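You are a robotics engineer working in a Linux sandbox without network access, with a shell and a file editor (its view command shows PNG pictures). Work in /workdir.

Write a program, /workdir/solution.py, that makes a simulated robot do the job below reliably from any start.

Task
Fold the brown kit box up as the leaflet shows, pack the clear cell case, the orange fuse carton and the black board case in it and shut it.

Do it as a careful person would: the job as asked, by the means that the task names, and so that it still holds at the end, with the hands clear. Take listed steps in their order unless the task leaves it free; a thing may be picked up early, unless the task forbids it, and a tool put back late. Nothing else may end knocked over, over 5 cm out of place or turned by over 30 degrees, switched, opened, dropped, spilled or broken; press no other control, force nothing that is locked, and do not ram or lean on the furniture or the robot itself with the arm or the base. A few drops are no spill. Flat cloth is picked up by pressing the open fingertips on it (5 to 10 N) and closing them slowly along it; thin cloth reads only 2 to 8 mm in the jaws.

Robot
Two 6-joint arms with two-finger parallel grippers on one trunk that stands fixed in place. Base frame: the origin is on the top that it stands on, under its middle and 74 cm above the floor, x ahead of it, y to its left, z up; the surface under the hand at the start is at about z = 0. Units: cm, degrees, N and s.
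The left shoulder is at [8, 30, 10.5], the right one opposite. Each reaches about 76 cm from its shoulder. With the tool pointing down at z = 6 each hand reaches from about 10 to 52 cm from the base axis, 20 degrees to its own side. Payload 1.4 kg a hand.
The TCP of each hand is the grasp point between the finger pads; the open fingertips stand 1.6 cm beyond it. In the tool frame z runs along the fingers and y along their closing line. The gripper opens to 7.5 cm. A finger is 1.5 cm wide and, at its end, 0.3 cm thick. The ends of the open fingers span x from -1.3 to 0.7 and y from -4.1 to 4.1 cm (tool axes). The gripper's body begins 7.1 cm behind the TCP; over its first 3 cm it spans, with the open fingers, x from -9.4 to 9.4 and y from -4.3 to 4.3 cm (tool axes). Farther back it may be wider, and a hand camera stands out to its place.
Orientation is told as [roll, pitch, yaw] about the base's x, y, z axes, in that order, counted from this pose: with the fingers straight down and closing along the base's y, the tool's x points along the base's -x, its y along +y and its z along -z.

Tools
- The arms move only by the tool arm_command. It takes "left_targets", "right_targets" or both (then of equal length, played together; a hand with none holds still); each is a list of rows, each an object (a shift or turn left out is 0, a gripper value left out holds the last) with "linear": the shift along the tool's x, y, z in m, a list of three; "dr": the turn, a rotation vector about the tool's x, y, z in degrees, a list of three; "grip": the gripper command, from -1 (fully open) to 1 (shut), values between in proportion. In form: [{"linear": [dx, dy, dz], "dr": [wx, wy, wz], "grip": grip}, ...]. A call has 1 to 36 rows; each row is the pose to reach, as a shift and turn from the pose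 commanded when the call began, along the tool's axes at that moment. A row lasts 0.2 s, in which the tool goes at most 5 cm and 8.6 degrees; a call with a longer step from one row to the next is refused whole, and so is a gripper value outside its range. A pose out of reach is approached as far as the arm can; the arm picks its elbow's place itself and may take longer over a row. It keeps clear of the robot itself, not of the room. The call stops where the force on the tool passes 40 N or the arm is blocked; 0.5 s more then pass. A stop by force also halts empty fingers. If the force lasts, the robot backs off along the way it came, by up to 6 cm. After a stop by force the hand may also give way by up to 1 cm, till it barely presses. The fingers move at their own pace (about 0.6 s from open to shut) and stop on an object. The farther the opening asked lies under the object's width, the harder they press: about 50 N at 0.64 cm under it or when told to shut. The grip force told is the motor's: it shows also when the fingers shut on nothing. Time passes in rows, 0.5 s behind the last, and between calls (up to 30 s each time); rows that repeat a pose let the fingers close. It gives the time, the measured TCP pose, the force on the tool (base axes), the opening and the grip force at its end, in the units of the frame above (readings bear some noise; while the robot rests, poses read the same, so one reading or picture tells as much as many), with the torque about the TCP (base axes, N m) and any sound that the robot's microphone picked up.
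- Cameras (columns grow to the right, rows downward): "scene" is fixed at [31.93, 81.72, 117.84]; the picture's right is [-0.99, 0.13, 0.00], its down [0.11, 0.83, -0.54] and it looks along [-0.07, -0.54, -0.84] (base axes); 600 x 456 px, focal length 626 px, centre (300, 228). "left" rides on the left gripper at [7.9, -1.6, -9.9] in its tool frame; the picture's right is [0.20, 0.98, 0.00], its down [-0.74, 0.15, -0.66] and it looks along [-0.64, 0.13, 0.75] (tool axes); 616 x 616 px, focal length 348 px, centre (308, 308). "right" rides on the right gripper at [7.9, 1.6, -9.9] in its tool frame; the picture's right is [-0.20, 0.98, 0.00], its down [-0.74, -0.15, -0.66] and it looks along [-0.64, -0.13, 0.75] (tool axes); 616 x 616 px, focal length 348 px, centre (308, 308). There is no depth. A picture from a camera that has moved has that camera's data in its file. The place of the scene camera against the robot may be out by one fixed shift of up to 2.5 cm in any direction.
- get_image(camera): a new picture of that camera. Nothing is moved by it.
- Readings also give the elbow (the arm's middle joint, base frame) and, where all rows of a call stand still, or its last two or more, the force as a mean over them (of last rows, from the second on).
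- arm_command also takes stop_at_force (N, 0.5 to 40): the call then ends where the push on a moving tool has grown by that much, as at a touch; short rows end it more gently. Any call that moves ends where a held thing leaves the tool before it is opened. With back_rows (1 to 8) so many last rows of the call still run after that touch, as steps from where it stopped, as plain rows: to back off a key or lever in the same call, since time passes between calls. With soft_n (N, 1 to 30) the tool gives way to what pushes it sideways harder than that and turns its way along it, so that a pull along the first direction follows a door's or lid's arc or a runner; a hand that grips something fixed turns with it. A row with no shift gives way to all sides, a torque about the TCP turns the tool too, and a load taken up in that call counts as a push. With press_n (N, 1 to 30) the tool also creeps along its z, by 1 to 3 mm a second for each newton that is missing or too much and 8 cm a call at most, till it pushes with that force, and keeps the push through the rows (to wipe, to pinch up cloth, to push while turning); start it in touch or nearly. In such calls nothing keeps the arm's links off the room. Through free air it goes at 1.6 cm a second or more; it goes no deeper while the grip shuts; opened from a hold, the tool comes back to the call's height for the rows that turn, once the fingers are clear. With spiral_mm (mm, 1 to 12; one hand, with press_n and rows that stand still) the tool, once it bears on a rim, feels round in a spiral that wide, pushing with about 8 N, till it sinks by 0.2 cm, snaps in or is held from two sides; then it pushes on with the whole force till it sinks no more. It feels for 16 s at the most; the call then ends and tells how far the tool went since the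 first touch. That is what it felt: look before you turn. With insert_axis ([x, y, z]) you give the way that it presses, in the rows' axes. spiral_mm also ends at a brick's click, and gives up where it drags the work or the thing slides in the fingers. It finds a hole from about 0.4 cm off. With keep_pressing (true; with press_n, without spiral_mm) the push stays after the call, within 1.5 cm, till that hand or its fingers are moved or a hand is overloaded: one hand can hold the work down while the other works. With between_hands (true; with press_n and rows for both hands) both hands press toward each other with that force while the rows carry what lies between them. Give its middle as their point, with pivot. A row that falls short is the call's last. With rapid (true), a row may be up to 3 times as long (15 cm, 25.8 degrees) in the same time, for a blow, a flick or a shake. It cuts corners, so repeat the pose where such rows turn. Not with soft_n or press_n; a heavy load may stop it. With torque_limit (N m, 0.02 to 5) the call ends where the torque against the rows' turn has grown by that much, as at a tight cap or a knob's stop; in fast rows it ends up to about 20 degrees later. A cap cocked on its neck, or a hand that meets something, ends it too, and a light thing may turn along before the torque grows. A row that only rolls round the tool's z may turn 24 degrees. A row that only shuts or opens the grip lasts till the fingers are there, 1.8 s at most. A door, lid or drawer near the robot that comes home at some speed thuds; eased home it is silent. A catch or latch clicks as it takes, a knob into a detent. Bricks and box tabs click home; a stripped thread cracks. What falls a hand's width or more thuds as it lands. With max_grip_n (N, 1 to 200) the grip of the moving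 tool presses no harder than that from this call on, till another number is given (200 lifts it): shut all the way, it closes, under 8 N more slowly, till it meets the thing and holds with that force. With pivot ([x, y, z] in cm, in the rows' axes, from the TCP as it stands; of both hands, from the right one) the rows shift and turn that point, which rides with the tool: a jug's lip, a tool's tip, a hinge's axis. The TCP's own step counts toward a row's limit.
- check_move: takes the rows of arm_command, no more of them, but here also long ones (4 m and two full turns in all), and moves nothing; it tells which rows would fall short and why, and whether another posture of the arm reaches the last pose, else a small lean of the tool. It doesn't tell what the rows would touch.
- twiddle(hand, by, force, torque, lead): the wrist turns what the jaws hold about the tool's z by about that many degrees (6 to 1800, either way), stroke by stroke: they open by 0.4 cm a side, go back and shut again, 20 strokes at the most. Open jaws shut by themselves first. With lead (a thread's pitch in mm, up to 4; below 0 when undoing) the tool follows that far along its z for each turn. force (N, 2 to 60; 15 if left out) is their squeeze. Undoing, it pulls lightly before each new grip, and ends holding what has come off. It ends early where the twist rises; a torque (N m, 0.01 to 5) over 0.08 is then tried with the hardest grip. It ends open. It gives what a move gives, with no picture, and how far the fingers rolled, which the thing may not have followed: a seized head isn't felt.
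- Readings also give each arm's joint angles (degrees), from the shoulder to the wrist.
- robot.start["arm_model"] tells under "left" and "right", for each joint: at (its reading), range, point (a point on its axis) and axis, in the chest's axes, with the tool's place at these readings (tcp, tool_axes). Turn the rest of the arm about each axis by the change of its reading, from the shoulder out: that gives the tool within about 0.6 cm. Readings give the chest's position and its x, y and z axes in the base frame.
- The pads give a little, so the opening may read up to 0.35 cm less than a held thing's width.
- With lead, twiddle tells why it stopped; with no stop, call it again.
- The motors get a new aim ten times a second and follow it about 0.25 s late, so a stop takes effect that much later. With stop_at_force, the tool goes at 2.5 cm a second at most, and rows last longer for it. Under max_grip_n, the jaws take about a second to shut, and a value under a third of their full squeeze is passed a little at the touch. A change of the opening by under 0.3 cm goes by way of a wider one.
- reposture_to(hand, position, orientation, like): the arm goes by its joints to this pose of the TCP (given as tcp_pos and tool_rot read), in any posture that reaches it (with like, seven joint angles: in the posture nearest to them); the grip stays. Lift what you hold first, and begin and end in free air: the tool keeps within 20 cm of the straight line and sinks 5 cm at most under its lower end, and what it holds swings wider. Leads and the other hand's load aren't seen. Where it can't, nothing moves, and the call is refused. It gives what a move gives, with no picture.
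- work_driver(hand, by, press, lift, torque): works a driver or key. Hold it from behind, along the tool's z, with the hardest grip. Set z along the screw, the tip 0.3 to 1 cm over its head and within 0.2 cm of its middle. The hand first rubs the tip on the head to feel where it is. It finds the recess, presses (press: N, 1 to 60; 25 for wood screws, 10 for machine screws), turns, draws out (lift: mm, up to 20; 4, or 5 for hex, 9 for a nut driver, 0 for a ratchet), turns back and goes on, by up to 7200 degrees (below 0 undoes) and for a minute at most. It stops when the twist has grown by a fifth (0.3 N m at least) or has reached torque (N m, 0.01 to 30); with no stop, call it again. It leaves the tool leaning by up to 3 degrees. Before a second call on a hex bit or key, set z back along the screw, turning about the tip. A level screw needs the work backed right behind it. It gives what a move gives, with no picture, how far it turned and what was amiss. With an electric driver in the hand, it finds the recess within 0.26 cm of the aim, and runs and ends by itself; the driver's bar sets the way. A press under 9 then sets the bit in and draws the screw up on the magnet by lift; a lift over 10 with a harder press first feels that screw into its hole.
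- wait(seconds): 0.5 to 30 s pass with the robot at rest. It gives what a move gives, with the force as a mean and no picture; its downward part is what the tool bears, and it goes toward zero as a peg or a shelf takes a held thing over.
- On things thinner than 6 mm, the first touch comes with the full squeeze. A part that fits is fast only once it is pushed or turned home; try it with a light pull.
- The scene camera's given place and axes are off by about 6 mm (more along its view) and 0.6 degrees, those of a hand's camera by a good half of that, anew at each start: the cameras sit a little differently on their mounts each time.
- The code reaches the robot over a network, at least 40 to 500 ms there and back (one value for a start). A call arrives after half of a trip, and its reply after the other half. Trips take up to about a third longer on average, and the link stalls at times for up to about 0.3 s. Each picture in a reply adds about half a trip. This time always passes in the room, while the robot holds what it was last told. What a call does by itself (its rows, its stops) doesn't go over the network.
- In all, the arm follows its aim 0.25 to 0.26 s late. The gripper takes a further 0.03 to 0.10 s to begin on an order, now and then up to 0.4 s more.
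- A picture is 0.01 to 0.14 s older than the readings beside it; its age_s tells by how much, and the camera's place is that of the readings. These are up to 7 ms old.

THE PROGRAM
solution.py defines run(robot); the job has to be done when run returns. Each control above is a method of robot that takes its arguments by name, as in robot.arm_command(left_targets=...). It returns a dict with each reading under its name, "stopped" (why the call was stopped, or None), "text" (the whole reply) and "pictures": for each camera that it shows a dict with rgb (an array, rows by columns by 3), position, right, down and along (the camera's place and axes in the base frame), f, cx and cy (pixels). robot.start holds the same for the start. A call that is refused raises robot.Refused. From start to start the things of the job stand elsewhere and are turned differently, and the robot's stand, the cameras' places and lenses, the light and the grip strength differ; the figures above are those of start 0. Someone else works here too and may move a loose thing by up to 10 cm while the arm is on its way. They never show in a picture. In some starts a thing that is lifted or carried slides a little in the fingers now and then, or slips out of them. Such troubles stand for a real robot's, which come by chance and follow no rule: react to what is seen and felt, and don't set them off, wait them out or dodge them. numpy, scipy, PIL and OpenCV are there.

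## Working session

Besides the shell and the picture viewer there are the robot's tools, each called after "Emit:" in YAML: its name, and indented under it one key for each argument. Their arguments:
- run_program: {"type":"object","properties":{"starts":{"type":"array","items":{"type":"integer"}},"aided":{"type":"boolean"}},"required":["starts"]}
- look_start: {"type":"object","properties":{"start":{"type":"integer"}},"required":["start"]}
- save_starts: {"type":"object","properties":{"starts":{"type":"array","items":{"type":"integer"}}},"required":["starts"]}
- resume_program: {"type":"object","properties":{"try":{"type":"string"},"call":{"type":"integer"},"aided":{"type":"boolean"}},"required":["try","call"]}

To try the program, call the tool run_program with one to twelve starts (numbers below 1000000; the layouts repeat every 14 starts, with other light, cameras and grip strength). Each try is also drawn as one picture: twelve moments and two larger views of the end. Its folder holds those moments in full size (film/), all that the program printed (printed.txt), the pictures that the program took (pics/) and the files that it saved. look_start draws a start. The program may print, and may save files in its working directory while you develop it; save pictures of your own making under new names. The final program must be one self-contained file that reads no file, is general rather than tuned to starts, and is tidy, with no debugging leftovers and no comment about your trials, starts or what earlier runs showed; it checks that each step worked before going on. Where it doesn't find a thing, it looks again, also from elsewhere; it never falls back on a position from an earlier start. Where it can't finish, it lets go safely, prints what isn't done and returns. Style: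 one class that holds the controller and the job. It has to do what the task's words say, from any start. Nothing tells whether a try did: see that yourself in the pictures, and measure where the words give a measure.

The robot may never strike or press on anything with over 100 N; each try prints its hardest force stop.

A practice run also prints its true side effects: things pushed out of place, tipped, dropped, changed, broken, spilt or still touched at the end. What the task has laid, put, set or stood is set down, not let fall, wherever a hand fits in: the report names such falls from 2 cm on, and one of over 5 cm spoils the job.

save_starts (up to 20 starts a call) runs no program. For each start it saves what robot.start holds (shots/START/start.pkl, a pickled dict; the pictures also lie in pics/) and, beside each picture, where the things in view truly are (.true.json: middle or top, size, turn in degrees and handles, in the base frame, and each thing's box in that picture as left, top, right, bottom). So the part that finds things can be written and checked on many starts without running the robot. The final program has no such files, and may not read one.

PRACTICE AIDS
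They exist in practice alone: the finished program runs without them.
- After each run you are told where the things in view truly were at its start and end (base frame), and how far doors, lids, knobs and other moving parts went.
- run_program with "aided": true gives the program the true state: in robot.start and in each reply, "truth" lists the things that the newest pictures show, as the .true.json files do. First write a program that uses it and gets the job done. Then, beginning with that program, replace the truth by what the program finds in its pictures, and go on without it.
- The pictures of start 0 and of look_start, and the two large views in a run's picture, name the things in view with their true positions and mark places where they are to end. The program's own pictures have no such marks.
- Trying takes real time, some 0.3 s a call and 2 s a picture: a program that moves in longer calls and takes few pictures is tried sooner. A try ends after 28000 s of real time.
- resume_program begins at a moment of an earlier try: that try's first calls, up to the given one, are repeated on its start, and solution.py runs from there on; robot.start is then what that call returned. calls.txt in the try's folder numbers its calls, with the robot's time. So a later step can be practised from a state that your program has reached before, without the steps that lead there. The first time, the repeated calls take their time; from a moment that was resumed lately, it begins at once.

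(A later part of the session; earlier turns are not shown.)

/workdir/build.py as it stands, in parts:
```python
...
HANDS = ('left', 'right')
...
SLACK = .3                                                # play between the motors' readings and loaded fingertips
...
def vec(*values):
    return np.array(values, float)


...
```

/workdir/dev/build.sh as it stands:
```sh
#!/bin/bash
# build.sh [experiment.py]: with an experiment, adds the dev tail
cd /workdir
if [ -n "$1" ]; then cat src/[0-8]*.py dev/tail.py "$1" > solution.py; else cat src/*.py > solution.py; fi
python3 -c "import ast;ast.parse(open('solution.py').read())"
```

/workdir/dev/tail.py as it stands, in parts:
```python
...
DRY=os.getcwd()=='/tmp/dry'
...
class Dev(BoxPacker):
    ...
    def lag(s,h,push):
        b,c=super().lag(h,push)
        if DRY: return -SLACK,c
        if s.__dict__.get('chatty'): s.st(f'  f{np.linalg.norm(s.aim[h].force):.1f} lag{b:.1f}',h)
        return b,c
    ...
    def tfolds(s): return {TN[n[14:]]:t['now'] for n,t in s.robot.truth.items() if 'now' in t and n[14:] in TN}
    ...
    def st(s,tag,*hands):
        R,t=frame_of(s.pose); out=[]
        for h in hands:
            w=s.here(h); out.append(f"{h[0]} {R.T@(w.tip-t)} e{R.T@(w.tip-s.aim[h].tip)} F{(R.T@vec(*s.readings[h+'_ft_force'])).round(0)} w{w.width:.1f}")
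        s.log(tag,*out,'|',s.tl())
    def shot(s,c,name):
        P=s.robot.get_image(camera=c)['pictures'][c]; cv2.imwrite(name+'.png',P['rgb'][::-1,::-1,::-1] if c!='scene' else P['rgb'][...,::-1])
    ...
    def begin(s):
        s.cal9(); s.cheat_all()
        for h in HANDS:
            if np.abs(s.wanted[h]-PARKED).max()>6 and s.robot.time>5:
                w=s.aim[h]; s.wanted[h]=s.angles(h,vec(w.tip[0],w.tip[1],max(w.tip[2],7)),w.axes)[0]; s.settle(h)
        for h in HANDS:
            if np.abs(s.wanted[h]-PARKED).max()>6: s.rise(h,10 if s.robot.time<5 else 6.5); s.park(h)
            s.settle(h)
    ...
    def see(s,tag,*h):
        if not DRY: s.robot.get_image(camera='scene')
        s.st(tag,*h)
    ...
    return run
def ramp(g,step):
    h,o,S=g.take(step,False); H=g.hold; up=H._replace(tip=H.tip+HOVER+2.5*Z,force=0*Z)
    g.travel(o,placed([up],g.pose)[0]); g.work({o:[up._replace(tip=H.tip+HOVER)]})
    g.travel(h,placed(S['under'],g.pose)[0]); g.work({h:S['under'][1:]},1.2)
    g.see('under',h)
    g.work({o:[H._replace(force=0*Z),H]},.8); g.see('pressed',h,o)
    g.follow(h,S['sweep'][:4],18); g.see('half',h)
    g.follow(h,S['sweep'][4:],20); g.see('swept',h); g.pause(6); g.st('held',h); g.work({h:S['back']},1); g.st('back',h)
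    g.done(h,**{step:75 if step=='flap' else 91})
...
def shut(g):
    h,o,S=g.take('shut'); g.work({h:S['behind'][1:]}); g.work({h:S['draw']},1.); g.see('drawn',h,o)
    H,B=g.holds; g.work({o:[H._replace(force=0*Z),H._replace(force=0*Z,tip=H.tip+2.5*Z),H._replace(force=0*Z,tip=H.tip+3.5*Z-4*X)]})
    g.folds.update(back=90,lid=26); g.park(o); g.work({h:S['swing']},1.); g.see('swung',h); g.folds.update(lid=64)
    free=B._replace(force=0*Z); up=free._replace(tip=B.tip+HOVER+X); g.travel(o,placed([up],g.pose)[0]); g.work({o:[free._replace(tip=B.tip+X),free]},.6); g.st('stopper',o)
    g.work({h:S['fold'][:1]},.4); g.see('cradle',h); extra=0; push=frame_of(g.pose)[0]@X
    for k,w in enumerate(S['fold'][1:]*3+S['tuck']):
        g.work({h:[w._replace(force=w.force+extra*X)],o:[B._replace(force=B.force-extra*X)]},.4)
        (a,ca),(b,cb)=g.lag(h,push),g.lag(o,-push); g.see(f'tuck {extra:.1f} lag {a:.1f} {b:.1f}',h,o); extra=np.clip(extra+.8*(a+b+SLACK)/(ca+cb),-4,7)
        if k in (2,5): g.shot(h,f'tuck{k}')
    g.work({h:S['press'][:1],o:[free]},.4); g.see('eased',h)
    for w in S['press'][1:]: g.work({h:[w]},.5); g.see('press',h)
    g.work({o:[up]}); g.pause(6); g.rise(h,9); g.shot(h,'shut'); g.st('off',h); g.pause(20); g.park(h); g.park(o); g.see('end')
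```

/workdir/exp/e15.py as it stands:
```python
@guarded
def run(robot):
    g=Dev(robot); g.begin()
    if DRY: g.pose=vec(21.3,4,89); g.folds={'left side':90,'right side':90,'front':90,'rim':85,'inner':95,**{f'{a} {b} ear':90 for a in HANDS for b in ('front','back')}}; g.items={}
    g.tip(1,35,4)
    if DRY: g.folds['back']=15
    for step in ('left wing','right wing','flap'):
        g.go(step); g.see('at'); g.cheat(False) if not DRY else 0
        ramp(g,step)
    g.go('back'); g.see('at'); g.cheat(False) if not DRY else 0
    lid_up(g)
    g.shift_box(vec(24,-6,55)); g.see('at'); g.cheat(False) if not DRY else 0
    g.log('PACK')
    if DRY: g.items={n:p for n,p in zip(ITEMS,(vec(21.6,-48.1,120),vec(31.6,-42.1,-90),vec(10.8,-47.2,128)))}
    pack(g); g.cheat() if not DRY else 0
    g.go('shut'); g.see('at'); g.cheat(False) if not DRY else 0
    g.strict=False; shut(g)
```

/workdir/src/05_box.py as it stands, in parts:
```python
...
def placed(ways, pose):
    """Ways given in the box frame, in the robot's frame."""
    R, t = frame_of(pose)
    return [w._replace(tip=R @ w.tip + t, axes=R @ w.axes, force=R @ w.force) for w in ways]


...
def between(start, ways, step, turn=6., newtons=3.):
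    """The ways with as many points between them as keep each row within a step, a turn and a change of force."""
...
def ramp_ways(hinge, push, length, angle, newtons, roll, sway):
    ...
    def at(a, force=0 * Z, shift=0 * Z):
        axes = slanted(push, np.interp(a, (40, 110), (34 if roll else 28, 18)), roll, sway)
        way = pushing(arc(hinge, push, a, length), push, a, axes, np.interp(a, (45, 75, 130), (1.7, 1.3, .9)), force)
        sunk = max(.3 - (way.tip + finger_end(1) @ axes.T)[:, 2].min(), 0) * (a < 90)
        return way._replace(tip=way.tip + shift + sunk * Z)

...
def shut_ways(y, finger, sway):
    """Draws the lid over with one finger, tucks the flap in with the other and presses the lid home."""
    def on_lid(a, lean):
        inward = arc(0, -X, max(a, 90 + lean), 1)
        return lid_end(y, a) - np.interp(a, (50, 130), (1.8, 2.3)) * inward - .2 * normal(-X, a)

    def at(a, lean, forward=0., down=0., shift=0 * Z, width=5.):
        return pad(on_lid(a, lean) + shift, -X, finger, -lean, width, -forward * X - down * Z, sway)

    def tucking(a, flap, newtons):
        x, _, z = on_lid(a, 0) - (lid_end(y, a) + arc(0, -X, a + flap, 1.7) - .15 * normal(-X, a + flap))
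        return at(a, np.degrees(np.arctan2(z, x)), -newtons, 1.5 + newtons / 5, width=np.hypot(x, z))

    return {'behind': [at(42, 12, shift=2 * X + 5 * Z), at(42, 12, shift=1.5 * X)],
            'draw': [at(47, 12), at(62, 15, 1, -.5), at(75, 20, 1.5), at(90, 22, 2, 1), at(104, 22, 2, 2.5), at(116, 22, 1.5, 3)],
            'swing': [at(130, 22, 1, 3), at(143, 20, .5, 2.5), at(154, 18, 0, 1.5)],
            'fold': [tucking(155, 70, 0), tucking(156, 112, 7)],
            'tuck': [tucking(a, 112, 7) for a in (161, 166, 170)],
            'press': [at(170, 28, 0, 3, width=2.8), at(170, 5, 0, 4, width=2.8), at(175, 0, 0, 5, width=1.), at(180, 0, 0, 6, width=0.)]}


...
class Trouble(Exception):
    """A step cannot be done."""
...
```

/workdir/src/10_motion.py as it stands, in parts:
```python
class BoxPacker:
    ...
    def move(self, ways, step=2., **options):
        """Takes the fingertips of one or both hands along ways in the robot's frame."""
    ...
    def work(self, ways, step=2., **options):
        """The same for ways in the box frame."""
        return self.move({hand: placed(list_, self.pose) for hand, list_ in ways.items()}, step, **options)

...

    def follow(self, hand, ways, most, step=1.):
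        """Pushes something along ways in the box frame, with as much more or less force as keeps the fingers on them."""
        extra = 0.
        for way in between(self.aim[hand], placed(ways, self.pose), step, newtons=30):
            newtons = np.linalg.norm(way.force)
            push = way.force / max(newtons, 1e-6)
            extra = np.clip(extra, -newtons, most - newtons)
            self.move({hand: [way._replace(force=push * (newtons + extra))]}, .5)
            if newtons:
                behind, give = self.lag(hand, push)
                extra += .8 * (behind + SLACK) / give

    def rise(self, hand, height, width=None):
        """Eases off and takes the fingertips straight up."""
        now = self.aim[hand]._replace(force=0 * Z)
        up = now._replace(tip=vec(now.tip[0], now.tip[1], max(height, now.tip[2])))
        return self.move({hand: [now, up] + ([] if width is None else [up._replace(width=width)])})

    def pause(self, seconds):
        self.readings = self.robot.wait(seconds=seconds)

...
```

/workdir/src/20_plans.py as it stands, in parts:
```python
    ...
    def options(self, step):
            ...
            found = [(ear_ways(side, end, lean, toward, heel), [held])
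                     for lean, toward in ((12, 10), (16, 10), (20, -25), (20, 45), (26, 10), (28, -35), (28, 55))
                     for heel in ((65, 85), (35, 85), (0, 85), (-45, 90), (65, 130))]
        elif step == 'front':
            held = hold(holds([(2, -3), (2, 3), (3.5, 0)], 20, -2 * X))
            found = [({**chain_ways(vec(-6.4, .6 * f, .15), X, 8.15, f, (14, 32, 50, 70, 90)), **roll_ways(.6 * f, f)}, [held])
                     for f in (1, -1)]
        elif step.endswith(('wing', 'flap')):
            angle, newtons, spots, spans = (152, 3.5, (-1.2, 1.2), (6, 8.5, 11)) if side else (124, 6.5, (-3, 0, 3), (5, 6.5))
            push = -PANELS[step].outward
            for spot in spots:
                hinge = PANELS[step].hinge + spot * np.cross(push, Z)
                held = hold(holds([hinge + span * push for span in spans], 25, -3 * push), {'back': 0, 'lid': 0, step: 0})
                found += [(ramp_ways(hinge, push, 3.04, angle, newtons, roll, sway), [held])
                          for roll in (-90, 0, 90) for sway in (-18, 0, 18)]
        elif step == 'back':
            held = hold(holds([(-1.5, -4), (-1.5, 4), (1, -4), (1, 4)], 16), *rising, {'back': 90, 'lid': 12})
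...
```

```bash
cd /workdir; ls runs | tail -5; cut -c1-190 runs/065*/log.txt | grep -vE 'found|slide' | sed 's/ box\[.*//' | head -50; echo; cut -c1-190 runs/067*/log.txt | grep -vE 'found|slide' | sed 's/ box\[.*//' | head -34
```

```text
063_start9
064_start9
065_start9
066_start9
067_start9
#9 t816 TIP 1.9 left [ 4.  -9.4  1.3] [ 0.2  0.  -1. ]
#12 t825 pinch l [ 4.1 -9.3  1.3] e[0.1 0.1 0. ] F[1. 2. 2.] w0.2 | front=89 inner=96 rim=83 LBE=93 RBE=89 LS=90 RS=90
#13 t828 tipped l [ 5.4 -9.4  2.5] e[0.3 0.  0.1] F[-4. -3.  6.] w0.2 | back=34
#15 t835 down l [ 4.1 -9.3  1.4] e[0.1 0.1 0.1] F[ 6.  4. -1.] w0.2 | back=14
#17 t839 DONE 
#17 t839 STATION left wing [22.  3. 45.]
#24 t853 at | 
#24 t853 PLAN left wing 1.9 left [16.1 13.5  5.4] 0 hold [16.1  0.2  0.3] [ 0.2  0.4 -0.9]
#30 t872 under l [15.9 11.   0.2] e[-0.2  0.3 -0.3] F[-2.  4.  1.] w0.0 | 
#32 t876 pressed l [16.  11.1 -0. ] e[-0.1  0.4 -0.4] F[-2.  3. -1.] w0.0 r [16.   0.1 -0.2] e[-0.1 -0.1 -0.5] F[ 1. -5. 24.] w0.0 | back=12
#37 t880 half l [16.5  7.5  2.9] e[ 0.4 -1.6  1. ] F[-3.  9. -2.] w0.0 | 
#44 t886 swept l [16.5  6.2  1. ] e[ 0.4 -0.8  0. ] F[2. 1. 3.] w0.0 | 
#45 t894 held l [16.5  6.2  1. ] e[ 0.4 -0.8 -0. ] F[1. 1. 5.] w0.0 | 
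#46 t897 back l [16.  10.6  6.6] e[-0.1  0.1 -0.1] F[ 0. -2. -3.] w0.0 | 
#50 t908 DONE LW=95
#50 t908 STATION right wing [18.  3.  0.]
#58 t927 at | 
#58 t927 PLAN right wing 2.0 right [ 16.6 -13.5   5.6] 0 hold [16.1  2.3  0.3] [-0.  -0.2 -1. ]
#63 t936 under r [ 16.5 -10.7   0.5] e[-0.2 -0.  -0.1] F[-4. -3.  1.] w0.0 | 
#65 t939 pressed r [ 16.5 -11.    0.3] e[-0.1 -0.3 -0.3] F[-4. -2.  1.] w0.0 l [16.1  2.4 -0.2] e[-0.   0.1 -0.5] F[-4.  4. 24.] w0.0 | RW=21
#70 t944 half r [16.4 -7.6  2.8] e[0.2 1.5 0.8] F[-6. -8. -1.] w0.0 | RW=107
#77 t950 swept r [16.4 -6.1  1. ] e[0.3 0.9 0. ] F[ 1. -0.  5.] w0.0 | RW=165
#78 t958 held r [16.4 -6.1  1. ] e[ 0.3  0.9 -0. ] F[-0. -2.  4.] w0.0 | 
#79 t961 back r [ 16.1 -10.6   6.5] e[-0.1 -0.1 -0.2] F[ 0. -0. -3.] w0.0 | RW=98
#83 t970 DONE 
#83 t970 STATION flap [ 22.  12. -60.]
#91 t991 at | 
#91 t991 PLAN flap 1.9 right [26.9 -2.5  5.6] 0 hold [15.6 -3.   0.3] [ 0.4 -0.  -0.9]
#96 t1003 under r [24.1 -2.5  0.6] e[-0. -0. -0.] F[ 3.  5. -1.] w0.0 | 
#98 t1007 pressed r [24.5 -2.5  0.3] e[ 0.4 -0.1 -0.4] F[ 2.  4. -0.] w0.0 l [15.  -3.1 -0.7] e[-0.6 -0.1 -1. ] F[ 2.  0. 23.] w0.0 | flap=29
#103 t1012 half r [22.1 -2.7  2. ] e[-0.4  0.3  0.1] F[ 7.  3. -1.] w0.0 | flap=91
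#111 t1019 swept r [20.5 -2.7  0.6] e[0.2 0.3 0. ] F[ 3. -0. 15.] w0.0 | flap=172
#112 t1026 held r [20.5 -2.7  0.6] e[0.2 0.3 0. ] F[ 3. -1. 15.] w0.0 | 
#113 t1030 back r [24.1 -3.2  6.4] e[ 0.1 -0.2 -0.3] F[-1. -0. -3.] w0.0 | flap=103
#117 t1040 DONE 
#118 t1040 at | 
#118 t1040 PLAN back 1.1 right [23.4 -1.9  8.2] 0 hold [ 1.  -4.   0.3] [ 0.4 -0.  -0.9]
#120 t1048 hold l [ 0.3 -4.4 -0.2] e[-0.7 -0.4 -0.5] F[ 2.  1. 17.] w0.0 | 
#124 t1057 raise r [16.4 -1.8 10.8] e[-0.3  0.1  0.3] F[ 2. -1. -3.] w0.0 | back=42 lid=11
#126 t1060 raised r [ 3.9 -2.8 13.9] e[-0.4  0.2  0.1] F[ 4. -3. -2.] w0.0 l [ 0.3 -4.4 -0.2] e[-0.7 -0.4 -0.5] F[ 2.  1. 17.] w0.0 | back=91 lid=14
#132 t1078 DONE back=47 lid=1
#142 t1100 at | 
#142 t1100 PACK
#147 t1120     ! stopped in row 33 (right hand): the force on the tool passed its limit at 40 N (the readings are from after the stop); the commanded pose is now the measured one ['stops so 
#147 t1120 FAILED {'right': (array([-48.4,  -6. , 126.1,  49.6,  92.9,  13.9]), array([ 59.5,   9.9, 116.6,  43.8,  88.9,   6.7]))} 
#147 t1120 after r [0.1 5.  2. ] e[0. 0. 0.] F[ 2.  0. -0.] w4.3 | 
TROUBLE move failed

#9 t817 TIP 1.9 left [ 4.  -9.4  1.3] [ 0.2  0.  -1. ]
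#12 t825 pinch l [ 4.  -9.3  1.4] e[0.  0.1 0.1] F[-0. -1.  3.] w0.2 | front=89 inner=96 rim=83 LBE=93 RBE=89 LS=90 RS=90
#13 t828 tipped l [ 5.3 -9.4  2.7] e[ 0.2 -0.   0.2] F[-4. -2.  4.] w0.2 | back=34
#15 t836 down l [ 4.1 -9.3  1.4] e[0.  0.1 0.1] F[ 7.  6. -2.] w0.2 | back=14
#17 t839 DONE 
#17 t839 STATION left wing [22.  3. 45.]
#24 t854 at | 
#24 t854 PLAN left wing 1.9 left [16.1 13.5  5.4] 0 hold [16.1 -2.3  0.3] [ 0.2  0.4 -0.9]
#30 t872 under l [15.8 10.9  0.2] e[-0.3  0.2 -0.2] F[-4.  5. -0.] w0.0 | 
#32 t876 pressed l [16.  11.1  0. ] e[-0.1  0.4 -0.4] F[-2.  3. -0.] w0.0 r [15.9 -2.2  0.1] e[-0.2  0.1 -0.2] F[-2. -3. 23.] w0.0 | back=12 RW=2
#37 t880 half l [16.1  8.6  2.1] e[-0.  -0.5  0.2] F[-3.  8. -1.] w0.0 | 
#44 t887 swept l [15.9  8.7  0. ] e[-0.2  1.6 -1.2] F[2. 6. 6.] w0.0 | 
#45 t894 held l [15.9  8.7 -0. ] e[-0.2  1.5 -1.2] F[1. 5. 6.] w0.0 | 
#46 t897 back l [16.  10.5  6.7] e[-0.1  0.   0. ] F[-3. -0. -4.] w0.0 | 
#50 t908 DONE LW=50
#50 t908 STATION right wing [18.  3.  0.]
#57 t927 at | 
#57 t927 PLAN right wing 2.0 right [ 16.6 -13.5   5.6] 0 hold [16.1  2.3  0.3] [-0.  -0.2 -1. ]
#62 t936 under r [ 16.4 -10.7   0.5] e[-0.2 -0.1 -0.2] F[-6. -4.  0.] w0.0 | 
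#64 t940 pressed r [ 16.5 -11.    0.3] e[-0.1 -0.3 -0.3] F[-4. -3.  1.] w0.0 l [16.1  2.2 -0.2] e[-0.  -0.1 -0.5] F[-1.  2. 25.] w0.0 | RW=22
#69 t944 half r [16.4 -8.1  2.4] e[0.3 0.9 0.5] F[-2. -7.  0.] w0.0 | RW=95
#76 t951 swept r [15.9 -8.4  0.2] e[-0.2 -1.3 -1. ] F[ 0. -7.  5.] w0.0 | RW=87
#77 t958 held r [15.9 -8.4  0.2] e[-0.2 -1.3 -1. ] F[-0. -6.  6.] w0.0 | 
#78 t961 back r [ 16.  -10.7   6.4] e[-0.1 -0.1 -0.3] F[-0.  1. -3.] w0.0 | RW=49
#82 t970 DONE 
#82 t970 STATION flap [ 18.   9. -60.]
#90 t991 at | 
#90 t991 PLAN flap 1.9 right [26.9  0.5  5.6] 0 hold [17.1  0.   0.3] [ 0.4  0.2 -0.9]
#95 t1005 under r [24.1  0.7  0.6] e[ 0.   0.1 -0. ] F[ 3.  5. -1.] w0.0 | 
#97 t1008 pressed r [24.6  0.6  0.3] e[ 0.5  0.1 -0.4] F[ 3.  3. -1.] w0.0 l [16.6 -0.3 -0.7] e[-0.6 -0.3 -1. ] F[ 1. -0. 24.] w0.0 | flap=22
#102 t1013 half r [21.5  0.5  2.3] e[-1.   0.4  0.4] F[ 7.  2. -2.] w0.0 | flap=104
#107 t1018 swept r [21.2  0.3  1.9] e[-0.2  0.2  0. ] F[6. 4. 4.] w0.0 | flap=118
#108 t1025 held r [21.1  0.3  1.9] e[-0.2  0.2 -0. ] F[5. 4. 2.] w0.0 | 
#109 t1028 back r [24.  -0.1  6.4] e[ 0.1 -0.2 -0.3] F[ 0.  1. -4.] w0.0 | flap=70
```

```bash
cd /workdir; export OMP_NUM_THREADS=1
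python3 - <<'E'
import re
p='src/10_motion.py'; s=open(p).read()
a=s.index("    def follow("); b=s.index("    def rise(")
s=s[:a]+'''    def follow(self, hand, ways, most, step=1., slack=SLACK, patience=1):
        """Pushes something along ways in the box frame, with as much more or less force as keeps the fingers on them."""
        extra = 0.
        for way in between(self.aim[hand], placed(ways, self.pose), step, newtons=30):
            newtons = np.linalg.norm(way.force)
            push = way.force / max(newtons, 1e-6)
            for _ in range(patience):
                extra = np.clip(extra, -newtons, most - newtons)
                self.move({hand: [way._replace(force=push * (newtons + extra))]}, .5)
                if not newtons:
                    break
                behind, give = self.lag(hand, push)
                extra += .8 * (behind + slack) / give
                if behind + slack < .35:
                    break

'''+s[b:]
open(p,'w').write(s)
p='src/20_plans.py'; s=open(p).read()
s=s.replace("(152, 3.5, (-1.2, 1.2), (6, 8.5, 11)) if side else (124, 6.5,","(152, 4.5, (-1.2, 1.2), (6, 8.5, 11)) if side else (106, 6.,")
open(p,'w').write(s)
p='src/05_box.py'; s=open(p).read()
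s=s.replace("np.interp(a, (45, 75, 130), (1.7, 1.3, .9))","np.interp(a, (45, 85, 130), (1.7, 1.3, .8))")
s=s.replace("[tucking(155, 70, 0), tucking(156, 112, 7)]","[tucking(155, 62, 0), tucking(156, 110, 7)]").replace("tucking(a, 112, 7) for","tucking(a, 110, 7) for")
open(p,'w').write(s)
p='dev/tail.py'; s=open(p).read()
s=s.replace("g.follow(h,S['sweep'][:4],18); g.see('half',h)\n    g.follow(h,S['sweep'][4:],20); g.see('swept',h); g.pause(6); g.st('held',h)","g.chatty=True; g.follow(h,S['sweep'],16,1.,.7,3); g.chatty=False; g.see('swept',h); g.pause(6 if 'wing' in step else 4)")
s=s.replace("g.work({o:[up]}); g.pause(6); g.rise(h,9)","g.work({o:[up]}); g.pause(8); g.rise(h,9)")
s=s.replace("g.work({h:S['swing']},1.); g.see('swung',h); g.folds.update(lid=64)","g.work({h:S['swing']},1.); g.see('swung',h); g.folds.update(lid=64)\n    if not DRY and g.tfolds()['lid']+g.tfolds()['back']<146: raise Trouble('lid blocked')")
open(p,'w').write(s)
p='exp/e15.py'; s=open(p).read()
s=s.replace("        ramp(g,step)\n","        ramp(g,step)\n        if not DRY and 'wing' in step and g.folds[step]<84: ramp(g,step)\n        if not DRY and 'wing' in step and g.folds[step]<84: raise Trouble('wing')\n")
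open(p,'w').write(s)
E
dev/build.sh exp/e15.py; time python3 dev/dry.py 9; cut -c1-150 /tmp/dry/log.txt | grep -E 'PLAN|TROUB|DONE|end'
```

```text
#14 t26 DONE  box[  20.9  -14.1 -131. ]
#20 t35 PLAN left wing 1.9 left [16.1 13.5  5.4] 0 hold [16.1  0.2  0.3] [ 0.2  0.4 -0.9]
#61 t97 DONE  box[  20.9  -14.1 -131. ]
#66 t107 PLAN right wing 2.0 right [ 16.6 -13.5   5.6] 0 hold [16.1 -0.2  0.3] [-0.1 -0.2 -1. ]
#106 t159 DONE  box[  20.9  -14.1 -131. ]
#114 t173 PLAN flap 1.9 right [26.9 -3.   5.4] 0 hold [15.6 -3.   0.3] [ 0.4 -0.  -0.9]
#145 t218 DONE  box[  20.9  -14.1 -131. ]
#145 t218 PLAN back 0.9 right [23.6 -2.4  8. ] 0 hold [1.  4.  0.3] [ 0.6 -0.  -0.8]
#156 t250 DONE  box[  20.9  -14.1 -131. ]
#191 t337 PLAN shut 0.7 right [18.2 -2.  13.2] 1 hold [-1.   5.   2.6] [ 0.3 -0.5 -0.8]
#222 t420 end |  box[  20.9  -14.1 -131. ]
real	0m17.114s
user	0m15.228s
sys	0m1.232s
```

Emit:
resume_program:
  try: "056_start9"
  call: 289
  aided: true

```text
start 9: the program ran to its end; ended at 1365 s after 234 calls; force stops 0; side effects: kit box lid is still touched; picture: runs/068_start9/film.png
truly, at the start (base frame, cm): brown kit box middle [20.9, -14.1, 0.2], turned 139.0 degrees; clear cell case middle [0.9, -11.5, 1.2], turned 148.0 degrees; brown kit box inside top [20.8, -14.3, 0.3], turned 139.0 degrees; orange fuse carton middle [20.2, 21.5, 1.4], turned -114.0 degrees; black board case middle [10.8, -47.2, 1.1], turned 38.0 degrees; parts bin middle [53.5, 35.0, 6.3], turned -90.0 degrees; brown kit box left side middle [29.2, -21.5, 0.2], turned to 0.0 degrees (shut 90.0, open 0.0); brown kit box left front ear middle [34.8, -15.1, 0.2], turned to 0.0 degrees (shut 90.0, open 0.0); brown kit box left back ear middle [23.7, -27.7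, 0.2], turned to 0.0 degrees (shut 90.0, open 0.0); leaflet middle [54.7, -15.6, 13.3], turned -85.0 degrees; brown kit box left lid wing middle [17.6, -33.2, 0.2], turned to 0.0 degrees (shut 90.0, open 0.0); brown kit box front wall middle [26.4, -7.8, 0.2], turned to -0.0 degrees (shut 90.0, open 0.0); brown kit box back wall middle [15.3, -20.4, 0.2], turned to -0.0 degrees (shut 90.0, open 0.0); brown kit box wall top middle [27.9, -6.1, 0.2], turned to -0.0 degrees (shut 90.0, open 0.0); brown kit box inner wall middle [29.4, -4.4, 0.2], turned to 0.0 degrees (shut 90.0, open 0.0); brown kit box lid middle [10.2, -26.3, 0.2], turned to -0.0 degrees (shut 90.0, open 0.0)
truly, at the end (base frame, cm): brown kit box middle [23.5, -7.0, 0.2], turned -30.0 degrees; clear cell case middle [19.4, -4.6, 1.5], turned 150.0 degrees; brown kit box lid flap middle [21.3, -10.7, 10.7], turned to 63.3 degrees (shut 90.0, open 0.0); brown kit box lid middle [24.3, -5.5, 7.7], turned to 51.2 degrees (shut 90.0, open 0.0); brown kit box wall top middle [20.4, -12.2, 4.1], turned to 82.8 degrees (shut 90.0, open 0.0); brown kit box inner wall middle [20.6, -11.9, 2.2], turned to 96.1 degrees (shut 90.0, open 0.0); brown kit box front wall middle [20.2, -12.5, 2.1], turned to 89.3 degrees (shut 90.0, open 0.0); brown kit box left lid wing middle [16.5, -2.2, 6.8], turned to 102.5 degrees (shut 90.0, open 0.0); brown kit box right side middle [31.4, -11.6, 2.1], turned to 89.0 degrees (shut 90.0, open 0.0); brown kit box back wall middle [26.7, -1.5, 2.1], turned to 90.7 degrees (shut 90.0, open 0.0); brown kit box right back ear middle [32.5, -5.3, 2.1], turned to 91.5 degrees (shut 90.0, open 0.0); brown kit box left side middle [15.6, -2.4, 2.1], turned to 90.2 degrees (shut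 90.0, open 0.0); brown kit box left back ear middle [20.5, 1.7, 2.1], turned to 92.5 degrees (shut 90.0, open 0.0); leaflet middle [54.9, -15.6, 13.3], turned -86.0 degrees; parts bin middle [53.5, 35.0, 6.3], turned -90.0 degrees
truly, parts that move: brown kit box left side turns from 90 (shut) to 0 (open) degrees: 0 at the start, 0 to 90.4 on the way, 90.2 at the end; brown kit box left front ear turns from 90 (shut) to 0 (open) degrees: 0 at the start, 0 to 0 on the way, 0 at the end; brown kit box left back ear turns from 90 (shut) to 0 (open) degrees: 0 at the start, 0 to 92.9 on the way, 92.5 at the end; brown kit box left lid wing turns from 90 (shut) to 0 (open) degrees: 0 at the start, 0 to 102.7 on the way, 102.5 at the end; brown kit box front wall turns from 90 (shut) to 0 (open) degrees: -0 at the start, -0 to 89.3 on the way, 89.3 at the end; brown kit box back wall turns from 90 (shut) to 0 (open) degrees: -0 at the start, -0 to 90.8 on the way, 90.7 at the end; brown kit box wall top turns from 90 (shut) to 0 (open) degrees: -0 at the start, -0 to 82.8 on the way, 82.8 at the end; brown kit box inner wall turns from 90 (shut) to 0 (open) degrees: 0 at the start, 0 to 96.1 on the way, 96.1 at the end
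TROUBLE lid blocked
```

```bash
cd /workdir; d=$(ls -d runs/* | tail -1); cut -c1-170 $d/log.txt | grep -vE 'found|slide' | sed 's/ box\[.*//'
```

```text
#9 t817 TIP 1.9 left [ 4.  -9.4  1.3] [ 0.2  0.  -1. ]
#12 t825 pinch l [ 4.1 -9.2  1.3] e[0.  0.2 0. ] F[1. 1. 2.] w0.2 | front=89 inner=96 rim=83 LBE=93 RBE=89 LS=90 RS=90
#13 t828 tipped l [ 5.3 -9.4  2.6] e[0.2 0.  0.2] F[-4. -4.  5.] w0.2 | back=34
#15 t836 down l [ 4.1 -9.3  1.4] e[0.1 0.1 0.1] F[ 5.  4. -1.] w0.2 | back=14
#17 t839 DONE 
#17 t839 STATION left wing [22.  3. 45.]
#24 t854 at | 
#24 t854 PLAN left wing 1.9 left [16.1 13.5  5.4] 0 hold [16.1  0.2  0.3] [ 0.2  0.4 -0.9]
#30 t873 under l [15.8 11.   0.1] e[-0.3  0.3 -0.3] F[-2.  3. -1.] w0.0 | back=13
#32 t876 pressed l [16.  11.1  0. ] e[-0.1  0.4 -0.4] F[-2.  3. -0.] w0.0 r [16.1  0.1 -0. ] e[ 0.  -0.1 -0.3] F[-4. -4. 22.] w0.0 | 
#33 t878   f4.5 lag0.6 l [16.  11.   0.1] e[-0.1  0.5 -0.4] F[ 4. 10. -1.] w0.0 | 
#34 t879   f6.7 lag0.6 l [16.  11.   0.1] e[-0.1  0.5 -0.4] F[-2. 10. -4.] w0.0 | 
#35 t880   f8.9 lag0.5 l [16.  10.9  0.1] e[-0.1  0.4 -0.4] F[ 3. 10. -1.] w0.0 | 
#36 t881   f10.9 lag0.9 l [16.  10.8  0.4] e[-0.1  0.8 -0.7] F[-2. 17. -4.] w0.0 | 
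#37 t882   f13.4 lag0.8 l [16.  10.7  0.5] e[-0.1  0.7 -0.6] F[-3. 17. -1.] w0.0 | 
#38 t882   f15.8 lag0.6 l [16.  10.6  0.7] e[-0.1  0.5 -0.4] F[-2. 21. -2.] w0.0 | 
#39 t884   f16.0 lag-6.8 l [18.2  3.6  6.4] e[ 2.1 -5.9  4.8] F[-1.  0. -1.] w0.0 | 
#40 t885   f7.4 lag-3.5 l [17.3  5.6  3.8] e[ 1.2 -3.5  2. ] F[ 0.  3. -2.] w0.0 | 
#41 t886   f3.1 lag-1.1 l [16.6  7.3  2.4] e[ 0.5 -1.3  0.4] F[-2.  4. -2.] w0.0 | 
#42 t887   f2.3 lag-0.5 l [16.3  7.4  2.1] e[ 0.2 -0.6  0.1] F[-2.  3. -1.] w0.0 | 
#43 t888   f2.9 lag-0.4 l [16.4  6.9  1.8] e[ 0.3 -0.5  0. ] F[-1.  3.  0.] w0.0 | 
#44 t889   f4.6 lag-0.3 l [16.3  6.8  1. ] e[ 0.2 -0.2 -0.2] F[ 1. -0.  2.] w0.0 | 
#45 t890   f7.9 lag-0.6 l [16.5  6.7  0.8] e[ 0.4 -0.3 -0.5] F[0. 1. 2.] w0.0 | 
#46 t891   f8.9 lag-0.7 l [16.6  6.6  0.6] e[ 0.5 -0.4 -0.6] F[-0.  2.  1.] w0.0 | 
#47 t892   f8.7 lag-0.7 l [16.6  6.6  0.6] e[ 0.5 -0.4 -0.6] F[-0.  0.  1.] w0.0 | 
#48 t892 swept l [16.6  6.6  0.6] e[ 0.5 -0.4 -0.6] F[-0.  0.  1.] w0.0 | 
#50 t902 back l [16.  10.5  6.5] e[-0.1  0.  -0.1] F[-0. -1. -3.] w0.0 | 
#54 t914 DONE LW=42
#54 t914 PLAN left wing 1.9 left [16.6 13.5  5.6] 0 hold [16.1  2.7  0.3] [ 0.2  0.4 -0.9]
#59 t926 under l [16.4 10.8  0.3] e[-0.3  0.1 -0.3] F[-1.  5. -2.] w0.0 | 
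#61 t930 pressed l [16.4 10.8  0.4] e[-0.3  0.1 -0.3] F[-1.  5. -1.] w0.0 r [15.8  2.7 -0.2] e[-0.3  0.  -0.5] F[ 1. -2. 24.] w0.0 | 
#62 t931   f4.5 lag-1.0 l [16.5  9.6  1.2] e[-0.2 -0.9  0.5] F[-3.  7. -3.] w0.0 | 
#63 t932   f4.2 lag-0.6 l [16.5  9.5  1.2] e[-0.1 -0.6  0.1] F[-1.  5. -4.] w0.0 | 
#64 t934   f4.3 lag-0.1 l [16.4  9.3  1.4] e[ 0.2 -0.2 -0.2] F[ 0.  6. -4.] w0.0 | 
#65 t934   f4.9 lag-0.3 l [16.4  9.2  1.5] e[ 0.3 -0.3 -0.1] F[-0.  5. -4.] w0.0 | 
#66 t935   f5.3 lag-0.4 l [16.4  9.1  1.5] e[ 0.2 -0.4 -0. ] F[-1.  5. -5.] w0.0 | 
#67 t936   f5.7 lag-0.1 l [16.4  9.   1.6] e[ 0.2 -0.1 -0.2] F[ 1.  9. -4.] w0.0 | 
#68 t937   f6.4 lag-0.2 l [16.4  8.9  1.7] e[ 0.2 -0.2 -0.2] F[ 1.  8. -4.] w0.0 | 
#69 t938   f7.1 lag-0.2 l [16.4  8.9  1.7] e[ 0.2 -0.2 -0.2] F[-1.  8. -5.] w0.0 | 
#70 t939   f7.7 lag0.0 l [16.4  8.7  1.7] e[ 0.2  0.1 -0.3] F[ 2. 13. -4.] w0.0 | 
#71 t940   f8.9 lag-0.1 l [16.4  8.6  1.7] e[ 0.2 -0.  -0.3] F[-0.  9. -1.] w0.0 | 
#72 t941   f9.9 lag-0.1 l [16.3  8.5  1.7] e[ 0.2 -0.1 -0.3] F[ 1.  8. -2.] w0.0 | 
#73 t942   f10.9 lag-0.2 l [16.3  8.   1.6] e[ 0.2 -0.  -0.4] F[-1. 10.  2.] w0.0 | 
#74 t943   f12.2 lag-0.4 l [16.3  7.9  1.5] e[ 0.2 -0.1 -0.5] F[-3. 13. -3.] w0.0 | 
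#75 t944   f13.1 lag-0.4 l [16.3  7.5  1.2] e[ 0.2  0.1 -0.6] F[-2.  9.  2.] w0.0 | 
#76 t945   f15.1 lag-0.5 l [16.2  7.4  0.5] e[ 0.1  0.3 -0.7] F[ 2.  4. 11.] w0.0 | 
#77 t946   f16.0 lag-0.5 l [16.2  7.4  0.5] e[ 0.1  0.3 -0.7] F[1. 7. 9.] w0.0 | 
#78 t947   f16.0 lag-0.5 l [16.2  7.4  0.5] e[ 0.1  0.3 -0.7] F[0. 6. 9.] w0.0 | 
#79 t947 swept l [16.2  7.4  0.5] e[ 0.1  0.3 -0.7] F[0. 6. 9.] w0.0 | 
#81 t958 back l [16.1 10.6  6.6] e[-0.   0.1 -0. ] F[-0. -2. -4.] w0.0 | 
#85 t969 DONE LW=103
#85 t969 STATION right wing [18.  3.  0.]
#92 t988 at | 
#92 t988 PLAN right wing 2.0 right [ 16.6 -13.5   5.6] 0 hold [16.1  2.3  0.3] [-0.  -0.2 -1. ]
#97 t997 under r [ 16.4 -10.7   0.4] e[-0.3 -0.  -0.2] F[-4. -3.  1.] w0.0 | 
#99 t1000 pressed r [ 16.4 -10.9   0.3] e[-0.2 -0.2 -0.3] F[-5. -3.  1.] w0.0 l [16.2  2.4 -0.2] e[ 0.1  0.1 -0.5] F[-1.  3. 24.] w0.0 | RW=24
#100 t1002   f4.5 lag0.3 r [ 16.3 -10.8   0.4] e[-0.3 -0.3 -0.3] F[-5. -9. -1.] w0.0 | 
#101 t1003   f6.2 lag0.3 r [ 16.3 -10.7   0.4] e[-0.3 -0.3 -0.2] F[ -4. -11.  -2.] w0.0 | 
#102 t1004   f7.8 lag0.3 r [ 16.3 -10.7   0.4] e[-0.3 -0.2 -0.2] F[ -3. -11.  -2.] w0.0 | 
#103 t1005   f9.4 lag0.3 r [ 16.3 -10.3   1.1] e[-0.3 -0.3 -0.1] F[ -0. -12.  -2.] w0.0 | RW=38
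#104 t1006   f10.9 lag-1.8 r [16.4 -8.4  2.4] e[-0.2  1.6  1.2] F[ 1. -6. -3.] w0.0 | RW=87
#105 t1007   f9.2 lag-2.5 r [16.4 -7.2  3.1] e[0.2 2.3 1.5] F[ 4. -4. -4.] w0.0 | RW=113
#106 t1008   f6.6 lag-1.9 r [16.4 -7.2  3.2] e[0.2 1.9 1.3] F[-5. -5. -1.] w0.0 | 
#107 t1009   f4.7 lag-1.3 r [16.4 -7.   3.1] e[0.3 1.6 1.1] F[ 0. -3.  2.] w0.0 | RW=118
#108 t1010   f3.6 lag-0.6 r [16.4 -6.8  2.8] e[0.3 1.2 0.9] F[ 0. -3.  4.] w0.0 | RW=124
#109 t1011   f3.8 lag-0.2 r [16.4 -6.5  2.4] e[0.3 1.  0.6] F[-4. -5.  3.] w0.0 | RW=134
#110 t1012   f5.6 lag-0.6 r [16.4 -6.2  2.2] e[0.2 1.2 0.4] F[-4. -4.  4.] w0.0 | RW=140
#111 t1013   f6.1 lag-0.2 r [16.4 -5.9  1.6] e[0.3 1.1 0.3] F[-1. -2.  5.] w0.0 | RW=154
#112 t1014   f8.2 lag-0.6 r [16.3 -5.8  1.2] e[ 0.2  1.2 -0.1] F[ 0. -1.  5.] w0.0 | RW=163
#113 t1015   f8.4 lag-0.6 r [16.3 -5.8  1.2] e[ 0.2  1.2 -0.1] F[ 1. -1.  4.] w0.0 | 
#114 t1016   f8.7 lag-0.6 r [16.3 -5.8  1.2] e[ 0.2  1.2 -0.1] F[ 1. -0.  4.] w0.0 | 
#115 t1016 swept r [16.3 -5.8  1.2] e[ 0.2  1.2 -0.1] F[ 1. -0.  4.] w0.0 | 
#117 t1026 back r [ 16.  -10.7   6.3] e[-0.1 -0.2 -0.3] F[ 2.  2. -2.] w0.0 | RW=98
#121 t1036 DONE 
#121 t1036 STATION flap [ 18.   3. -60.]
#131 t1061 at | 
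#131 t1061 PLAN flap 1.9 right [26.9 -3.   5.4] 0 hold [15.6 -3.   0.3] [ 0.4 -0.  -0.9]
#136 t1071 under r [24.1 -3.1  0.2] e[-0.  -0.1 -0.2] F[ 5.  5. -2.] w0.0 | 
#138 t1075 pressed r [24.3 -3.   0.1] e[ 0.1 -0.  -0.4] F[ 5.  4. -1.] w0.0 l [15.  -3.1 -0.8] e[-0.7 -0.1 -1.1] F[-3. -0. 23.] w0.0 | flap=27
#139 t1076   f6.0 lag0.1 r [24.  -3.1  0.4] e[ 0.1 -0.1 -0.1] F[13.  5. -3.] w0.0 | flap=32
#140 t1077   f7.4 lag0.0 r [23.9 -3.1  0.5] e[ 0.  -0.1  0.1] F[14.  5. -3.] w0.0 | flap=35
#141 t1078   f8.7 lag-0.0 r [23.9 -3.1  0.5] e[-0.  -0.1  0. ] F[11.  2. -2.] w0.0 | 
#142 t1079   f9.8 lag-1.1 r [22.5 -3.1  1.7] e[-1.  -0.1  0.6] F[10.  4.  0.] w0.0 | flap=73
#143 t1080   f9.2 lag-1.1 r [21.9 -3.1  1.9] e[-1.  -0.1  0.3] F[ 9.  3. -2.] w0.0 | flap=94
#144 t1081   f8.6 lag-0.8 r [21.7 -3.1  1.9] e[-0.8 -0.1  0. ] F[ 9.  6. -1.] w0.0 | flap=102
#145 t1082   f8.3 lag-0.7 r [21.2 -3.1  1.9] e[-0.7 -0.1 -0.1] F[ 8.  3. -0.] w0.0 | flap=116
#146 t1083   f8.2 lag-0.8 r [21.2 -3.1  1.9] e[-0.7 -0.1 -0.1] F[7. 3. 0.] w0.0 | 
#147 t1084   f8.1 lag-0.8 r [21.2 -3.1  1.9] e[-0.7 -0.1 -0.1] F[8. 4. 1.] w0.0 | 
#148 t1084 swept r [21.2 -3.1  1.9] e[-0.7 -0.1 -0.1] F[8. 4. 1.] w0.0 | 
#150 t1092 back r [23.9 -3.1  6.4] e[-0.1 -0.1 -0.2] F[-1.  2. -2.] w0.0 | flap=68
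#154 t1103 DONE 
#154 t1103 STATION back [  26.   15. -135.]
#162 t1135 at | 
#162 t1135 PLAN back 1.7 right [23.6  1.9  8.2] 0 hold [ 1.  -4.   0.3] [ 0.4 -0.  -0.9]
#164 t1143 hold l [ 0.9 -3.9 -0. ] e[-0.1  0.1 -0.3] F[ 0.  1. 16.] w0.0 | 
#168 t1154 raise r [16.3  1.9 10.8] e[-0.4 -0.1  0.3] F[ 8.  0. -4.] w0.0 | back=44 lid=11
#170 t1158 raised r [ 4.6  2.9 14.1] e[-0.4 -0.1  0.1] F[ 8. -1. -4.] w0.0 l [ 0.9 -3.9 -0. ] e[-0.1  0.1 -0.3] F[ 0.  1. 16.] w0.0 | back=91
#176 t1180 DONE back=47 lid=1
#189 t1206 at | 
#189 t1206 PACK
#197 t1233 packed clear cell case | 
#197 t1233    at [0.  5.  1.5] -180.0
#204 t1252 packed orange fuse carton | 
#204 t1252    at [ 0.3 -0.2  1.7] -180.0
#217 t1288 packed black board case | 
#217 t1288    at [ 0.1 -5.3  1.4] 179.0
#219 t1291 STATION shut [24. -6. 60.]
#224 t1333 at | 
#224 t1333 PLAN shut 0.8 right [18.2 -2.  13.2] 1 hold [-1.   5.   2.6] [ 0.3 -0.5 -0.8]
#226 t1341 hold l [-1.2  5.3  2.2] e[-0.2  0.3 -0.4] F[-2. -2. 14.] w0.0 | 
#230 t1352 drawn r [-0.7 -2.  11.1] e[-0.8 -0.  -0.8] F[ 7. -1.  2.] w5.1 l [-1.2  5.2  2.2] e[-0.2  0.2 -0.4] F[-1. -1. 14.] w0.0 | back=91 RBE=92 lid=31
#234 t1365 swung r [-3.6 -2.1  8.5] e[ 0.9 -0.1  0.8] F[1. 1. 3.] w4.9 | lid=51 flap=63
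TROUBLE lid blocked
```

View /workdir/runs/068_start9/film.png

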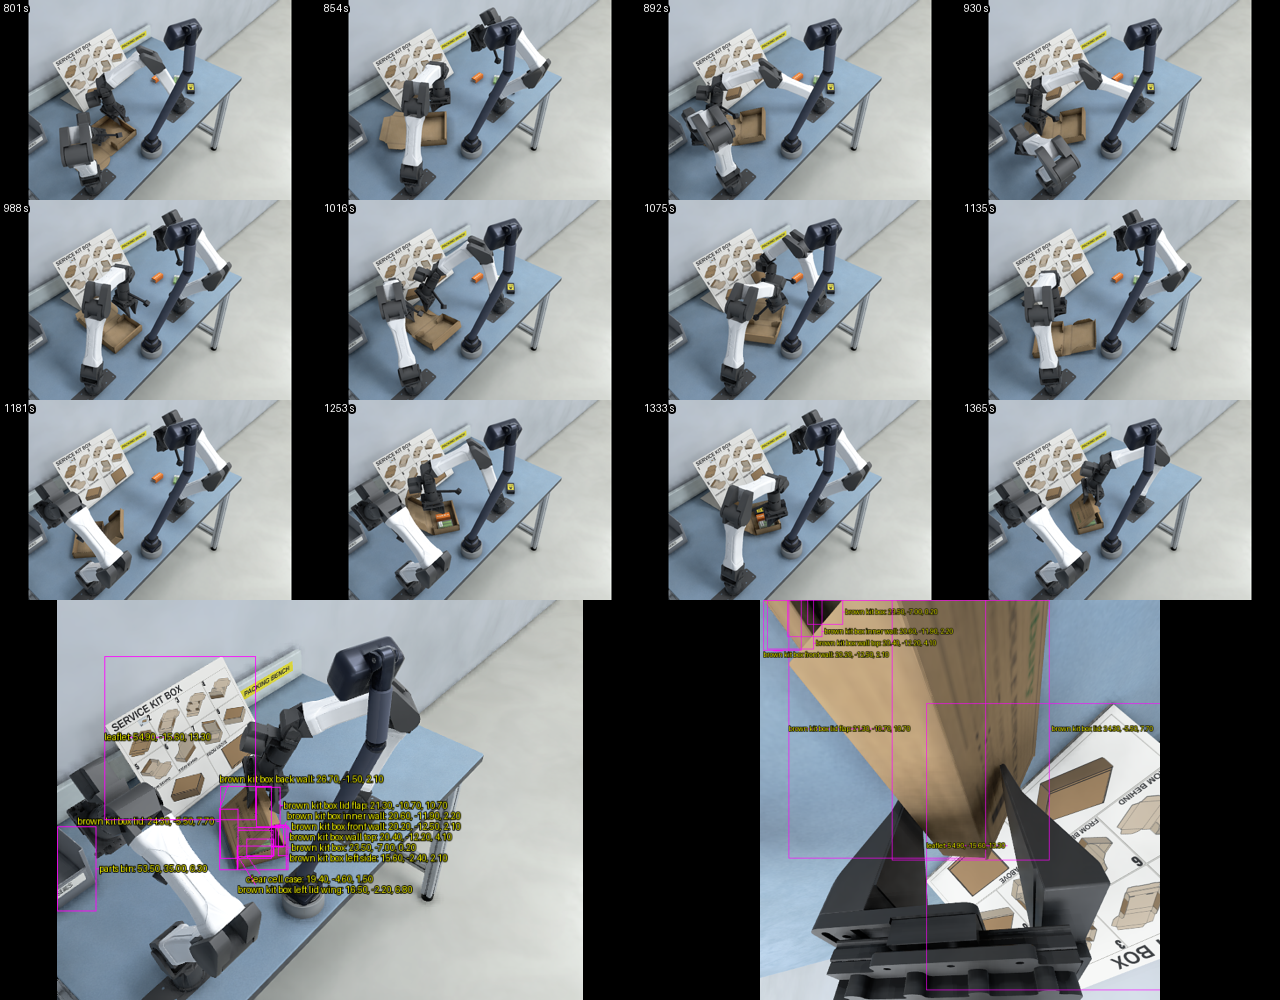

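```bash
cd /workdir; export OMP_NUM_THREADS=1
python3 - <<'E'
p='dev/tail.py'; s=open(p).read()
s=s.replace("g.chatty=True; g.follow(h,S['sweep'],16,1.,.7,3); g.chatty=False;","g.follow(h,S['sweep'][:4],9); g.see('half',h); g.follow(h,S['sweep'][4:],16,1.,.7,3);")
s=s.replace("g.work({h:S['swing']},1.); g.see('swung',h); g.folds.update(lid=64)\n    if not DRY and g.tfolds()['lid']+g.tfolds()['back']<146: raise Trouble('lid blocked')","g.chatty=True; g.follow(h,S['swing'],8,1.5,.5,3); g.chatty=False; g.see('swung',h); g.shot(h,'swung'); g.folds.update(lid=64)\n    if not DRY and g.tfolds()['lid']+g.tfolds()['back']<146: raise Trouble('lid blocked')")
open(p,'w').write(s)
E
cat > exp/e17.py <<'E'
@guarded
def run(robot):
    g=Dev(robot); g.begin()
    known={'left wing':102,'right wing':98,'flap':66,'left side':90,'right side':90,'front':90,'rim':85,'inner':95,**{f'{a} {b} ear':90 for a in HANDS for b in ('front','back')},'back':47}
    if DRY: g.pose=vec(24,-6,60); g.folds={}
    g.items={}
    g.tfolds=lambda old=g.tfolds: {**known,**old()}
    g.folds={**known,**g.folds}
    g.strict=False; shut(g)
E
dev/build.sh exp/e17.py; time python3 dev/dry.py 9; cut -c1-150 /tmp/dry/log.txt | tail -22; sed -n '512,514p' runs/068_start9/calls.txt | cut -c1-100
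```

```text
#7 t8 PLAN shut 0.8 right [18.2 -2.  13.2] 1 hold [-1.   5.   2.6] [ 0.3 -0.5 -0.8]
#9 t14 hold l [-1.3  7.2 -1.7] e[-0.3  2.2 -4.3] F[-1.  0. -1.] w0.0 | RW=98 flap=66 RS=90 RFE=90 RBE=90 box[  20.9  -14.1 -131. ]
#12 t24 drawn r [-2.  -1.7 10.4] e[-2.1  0.3 -1.4] F[ 1. -1. -0.] w5.0 l [-1.3  7.2 -1.7] e[-0.3  2.2 -4.3] F[-1.  0. -1.] w0.0 |  box[  20.9  -14.1 -
#21 t44 swung r [-5.6 -2.1  6.8] e[-1.1 -0.1 -0.8] F[ 1. -1. -0.] w5.0 |  box[  20.9  -14.1 -131. ]
#24 t50 stopper l [ 6.5 -2.   1.7] e[-0.2 -0.  -0.4] F[-1.  0. -1.] w0.0 |  box[  20.9  -14.1 -131. ]
#25 t51 cradle r [-4.2 -2.   7.8] e[-0.3  0.  -0.4] F[ 1. -1. -0.] w3.6 |  box[  20.9  -14.1 -131. ]
#26 t53 tuck 0.0 lag -0.3 -0.3 r [-0.  -2.3  9.6] e[ 3.4 -0.3  2. ] F[ 1. -1. -0.] w2.6 l [ 3.7 -1.7  2.9] e[-3.   0.3  0.8] F[-1.  0. -1.] w0.0 |  bo
#27 t53 tuck -0.2 lag -0.3 -0.3 r [-0.1 -2.3  9.5] e[ 3.3 -0.3  1.9] F[ 1. -1. -0.] w2.6 l [ 3.8 -1.8  2.8] e[-2.9  0.2  0.7] F[-1.  0. -1.] w0.0 |  b
#28 t54 tuck -0.4 lag -0.3 -0.3 r [-0.3 -2.3  9.4] e[ 3.2 -0.3  1.8] F[ 1. -1. -0.] w2.6 l [ 3.9 -1.8  2.8] e[-2.8  0.2  0.7] F[-1.  0. -1.] w0.0 |  b
#30 t55 tuck -0.6 lag -0.3 -0.3 r [-1.1 -2.2  8.5] e[ 2.6 -0.2  1.7] F[ 1. -1. -0.] w2.6 l [ 4.  -1.8  2.7] e[-2.8  0.2  0.7] F[-1.  0. -1.] w0.0 |  b
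#31 t56 tuck -0.9 lag -0.3 -0.3 r [-1.9 -2.2  7.4] e[ 2.  -0.2  1.6] F[ 1. -1. -0.] w2.6 l [ 4.1 -1.8  2.7] e[-2.7  0.2  0.6] F[-1.  0. -1.] w0.0 |  b
#32 t57 tuck -1.1 lag -0.3 -0.3 r [-2.4 -2.1  6.5] e[ 1.6 -0.1  1.4] F[ 1. -1. -0.] w2.6 l [ 4.2 -1.8  2.7] e[-2.6  0.2  0.6] F[-1.  0. -1.] w0.0 |  b
#34 t58 eased r [-5.6 -1.7  3.9] e[-1.4  0.3 -1.3] F[ 1. -1. -0.] w2.8 |  box[  20.9  -14.1 -131. ]
#35 t60 press r [-5.2 -1.9  5. ] e[-0.9  0.1 -0.8] F[ 1. -1. -0.] w2.8 |  box[  20.9  -14.1 -131. ]
#36 t61 press r [-4.2 -1.9  4.2] e[-0.6  0.1 -0.9] F[ 1. -1. -0.] w1.0 |  box[  20.9  -14.1 -131. ]
#37 t62 press r [-3.8 -1.9  2.9] e[-0.7  0.1 -1.4] F[ 1. -1. -0.] w0.0 |  box[  20.9  -14.1 -131. ]
#41 t72 off r [-3.2 -2.1  9.5] e[-0.1 -0.1  0.5] F[ 1. -1. -0.] w0.0 |  box[  20.9  -14.1 -131. ]
#44 t98 end |  box[  20.9  -14.1 -131. ]
512 1332.6 s arm_command
513 1332.8 s get_image
514 1339.3 s arm_command
real	0m2.440s
user	0m1.548s
sys	0m0.329s
```

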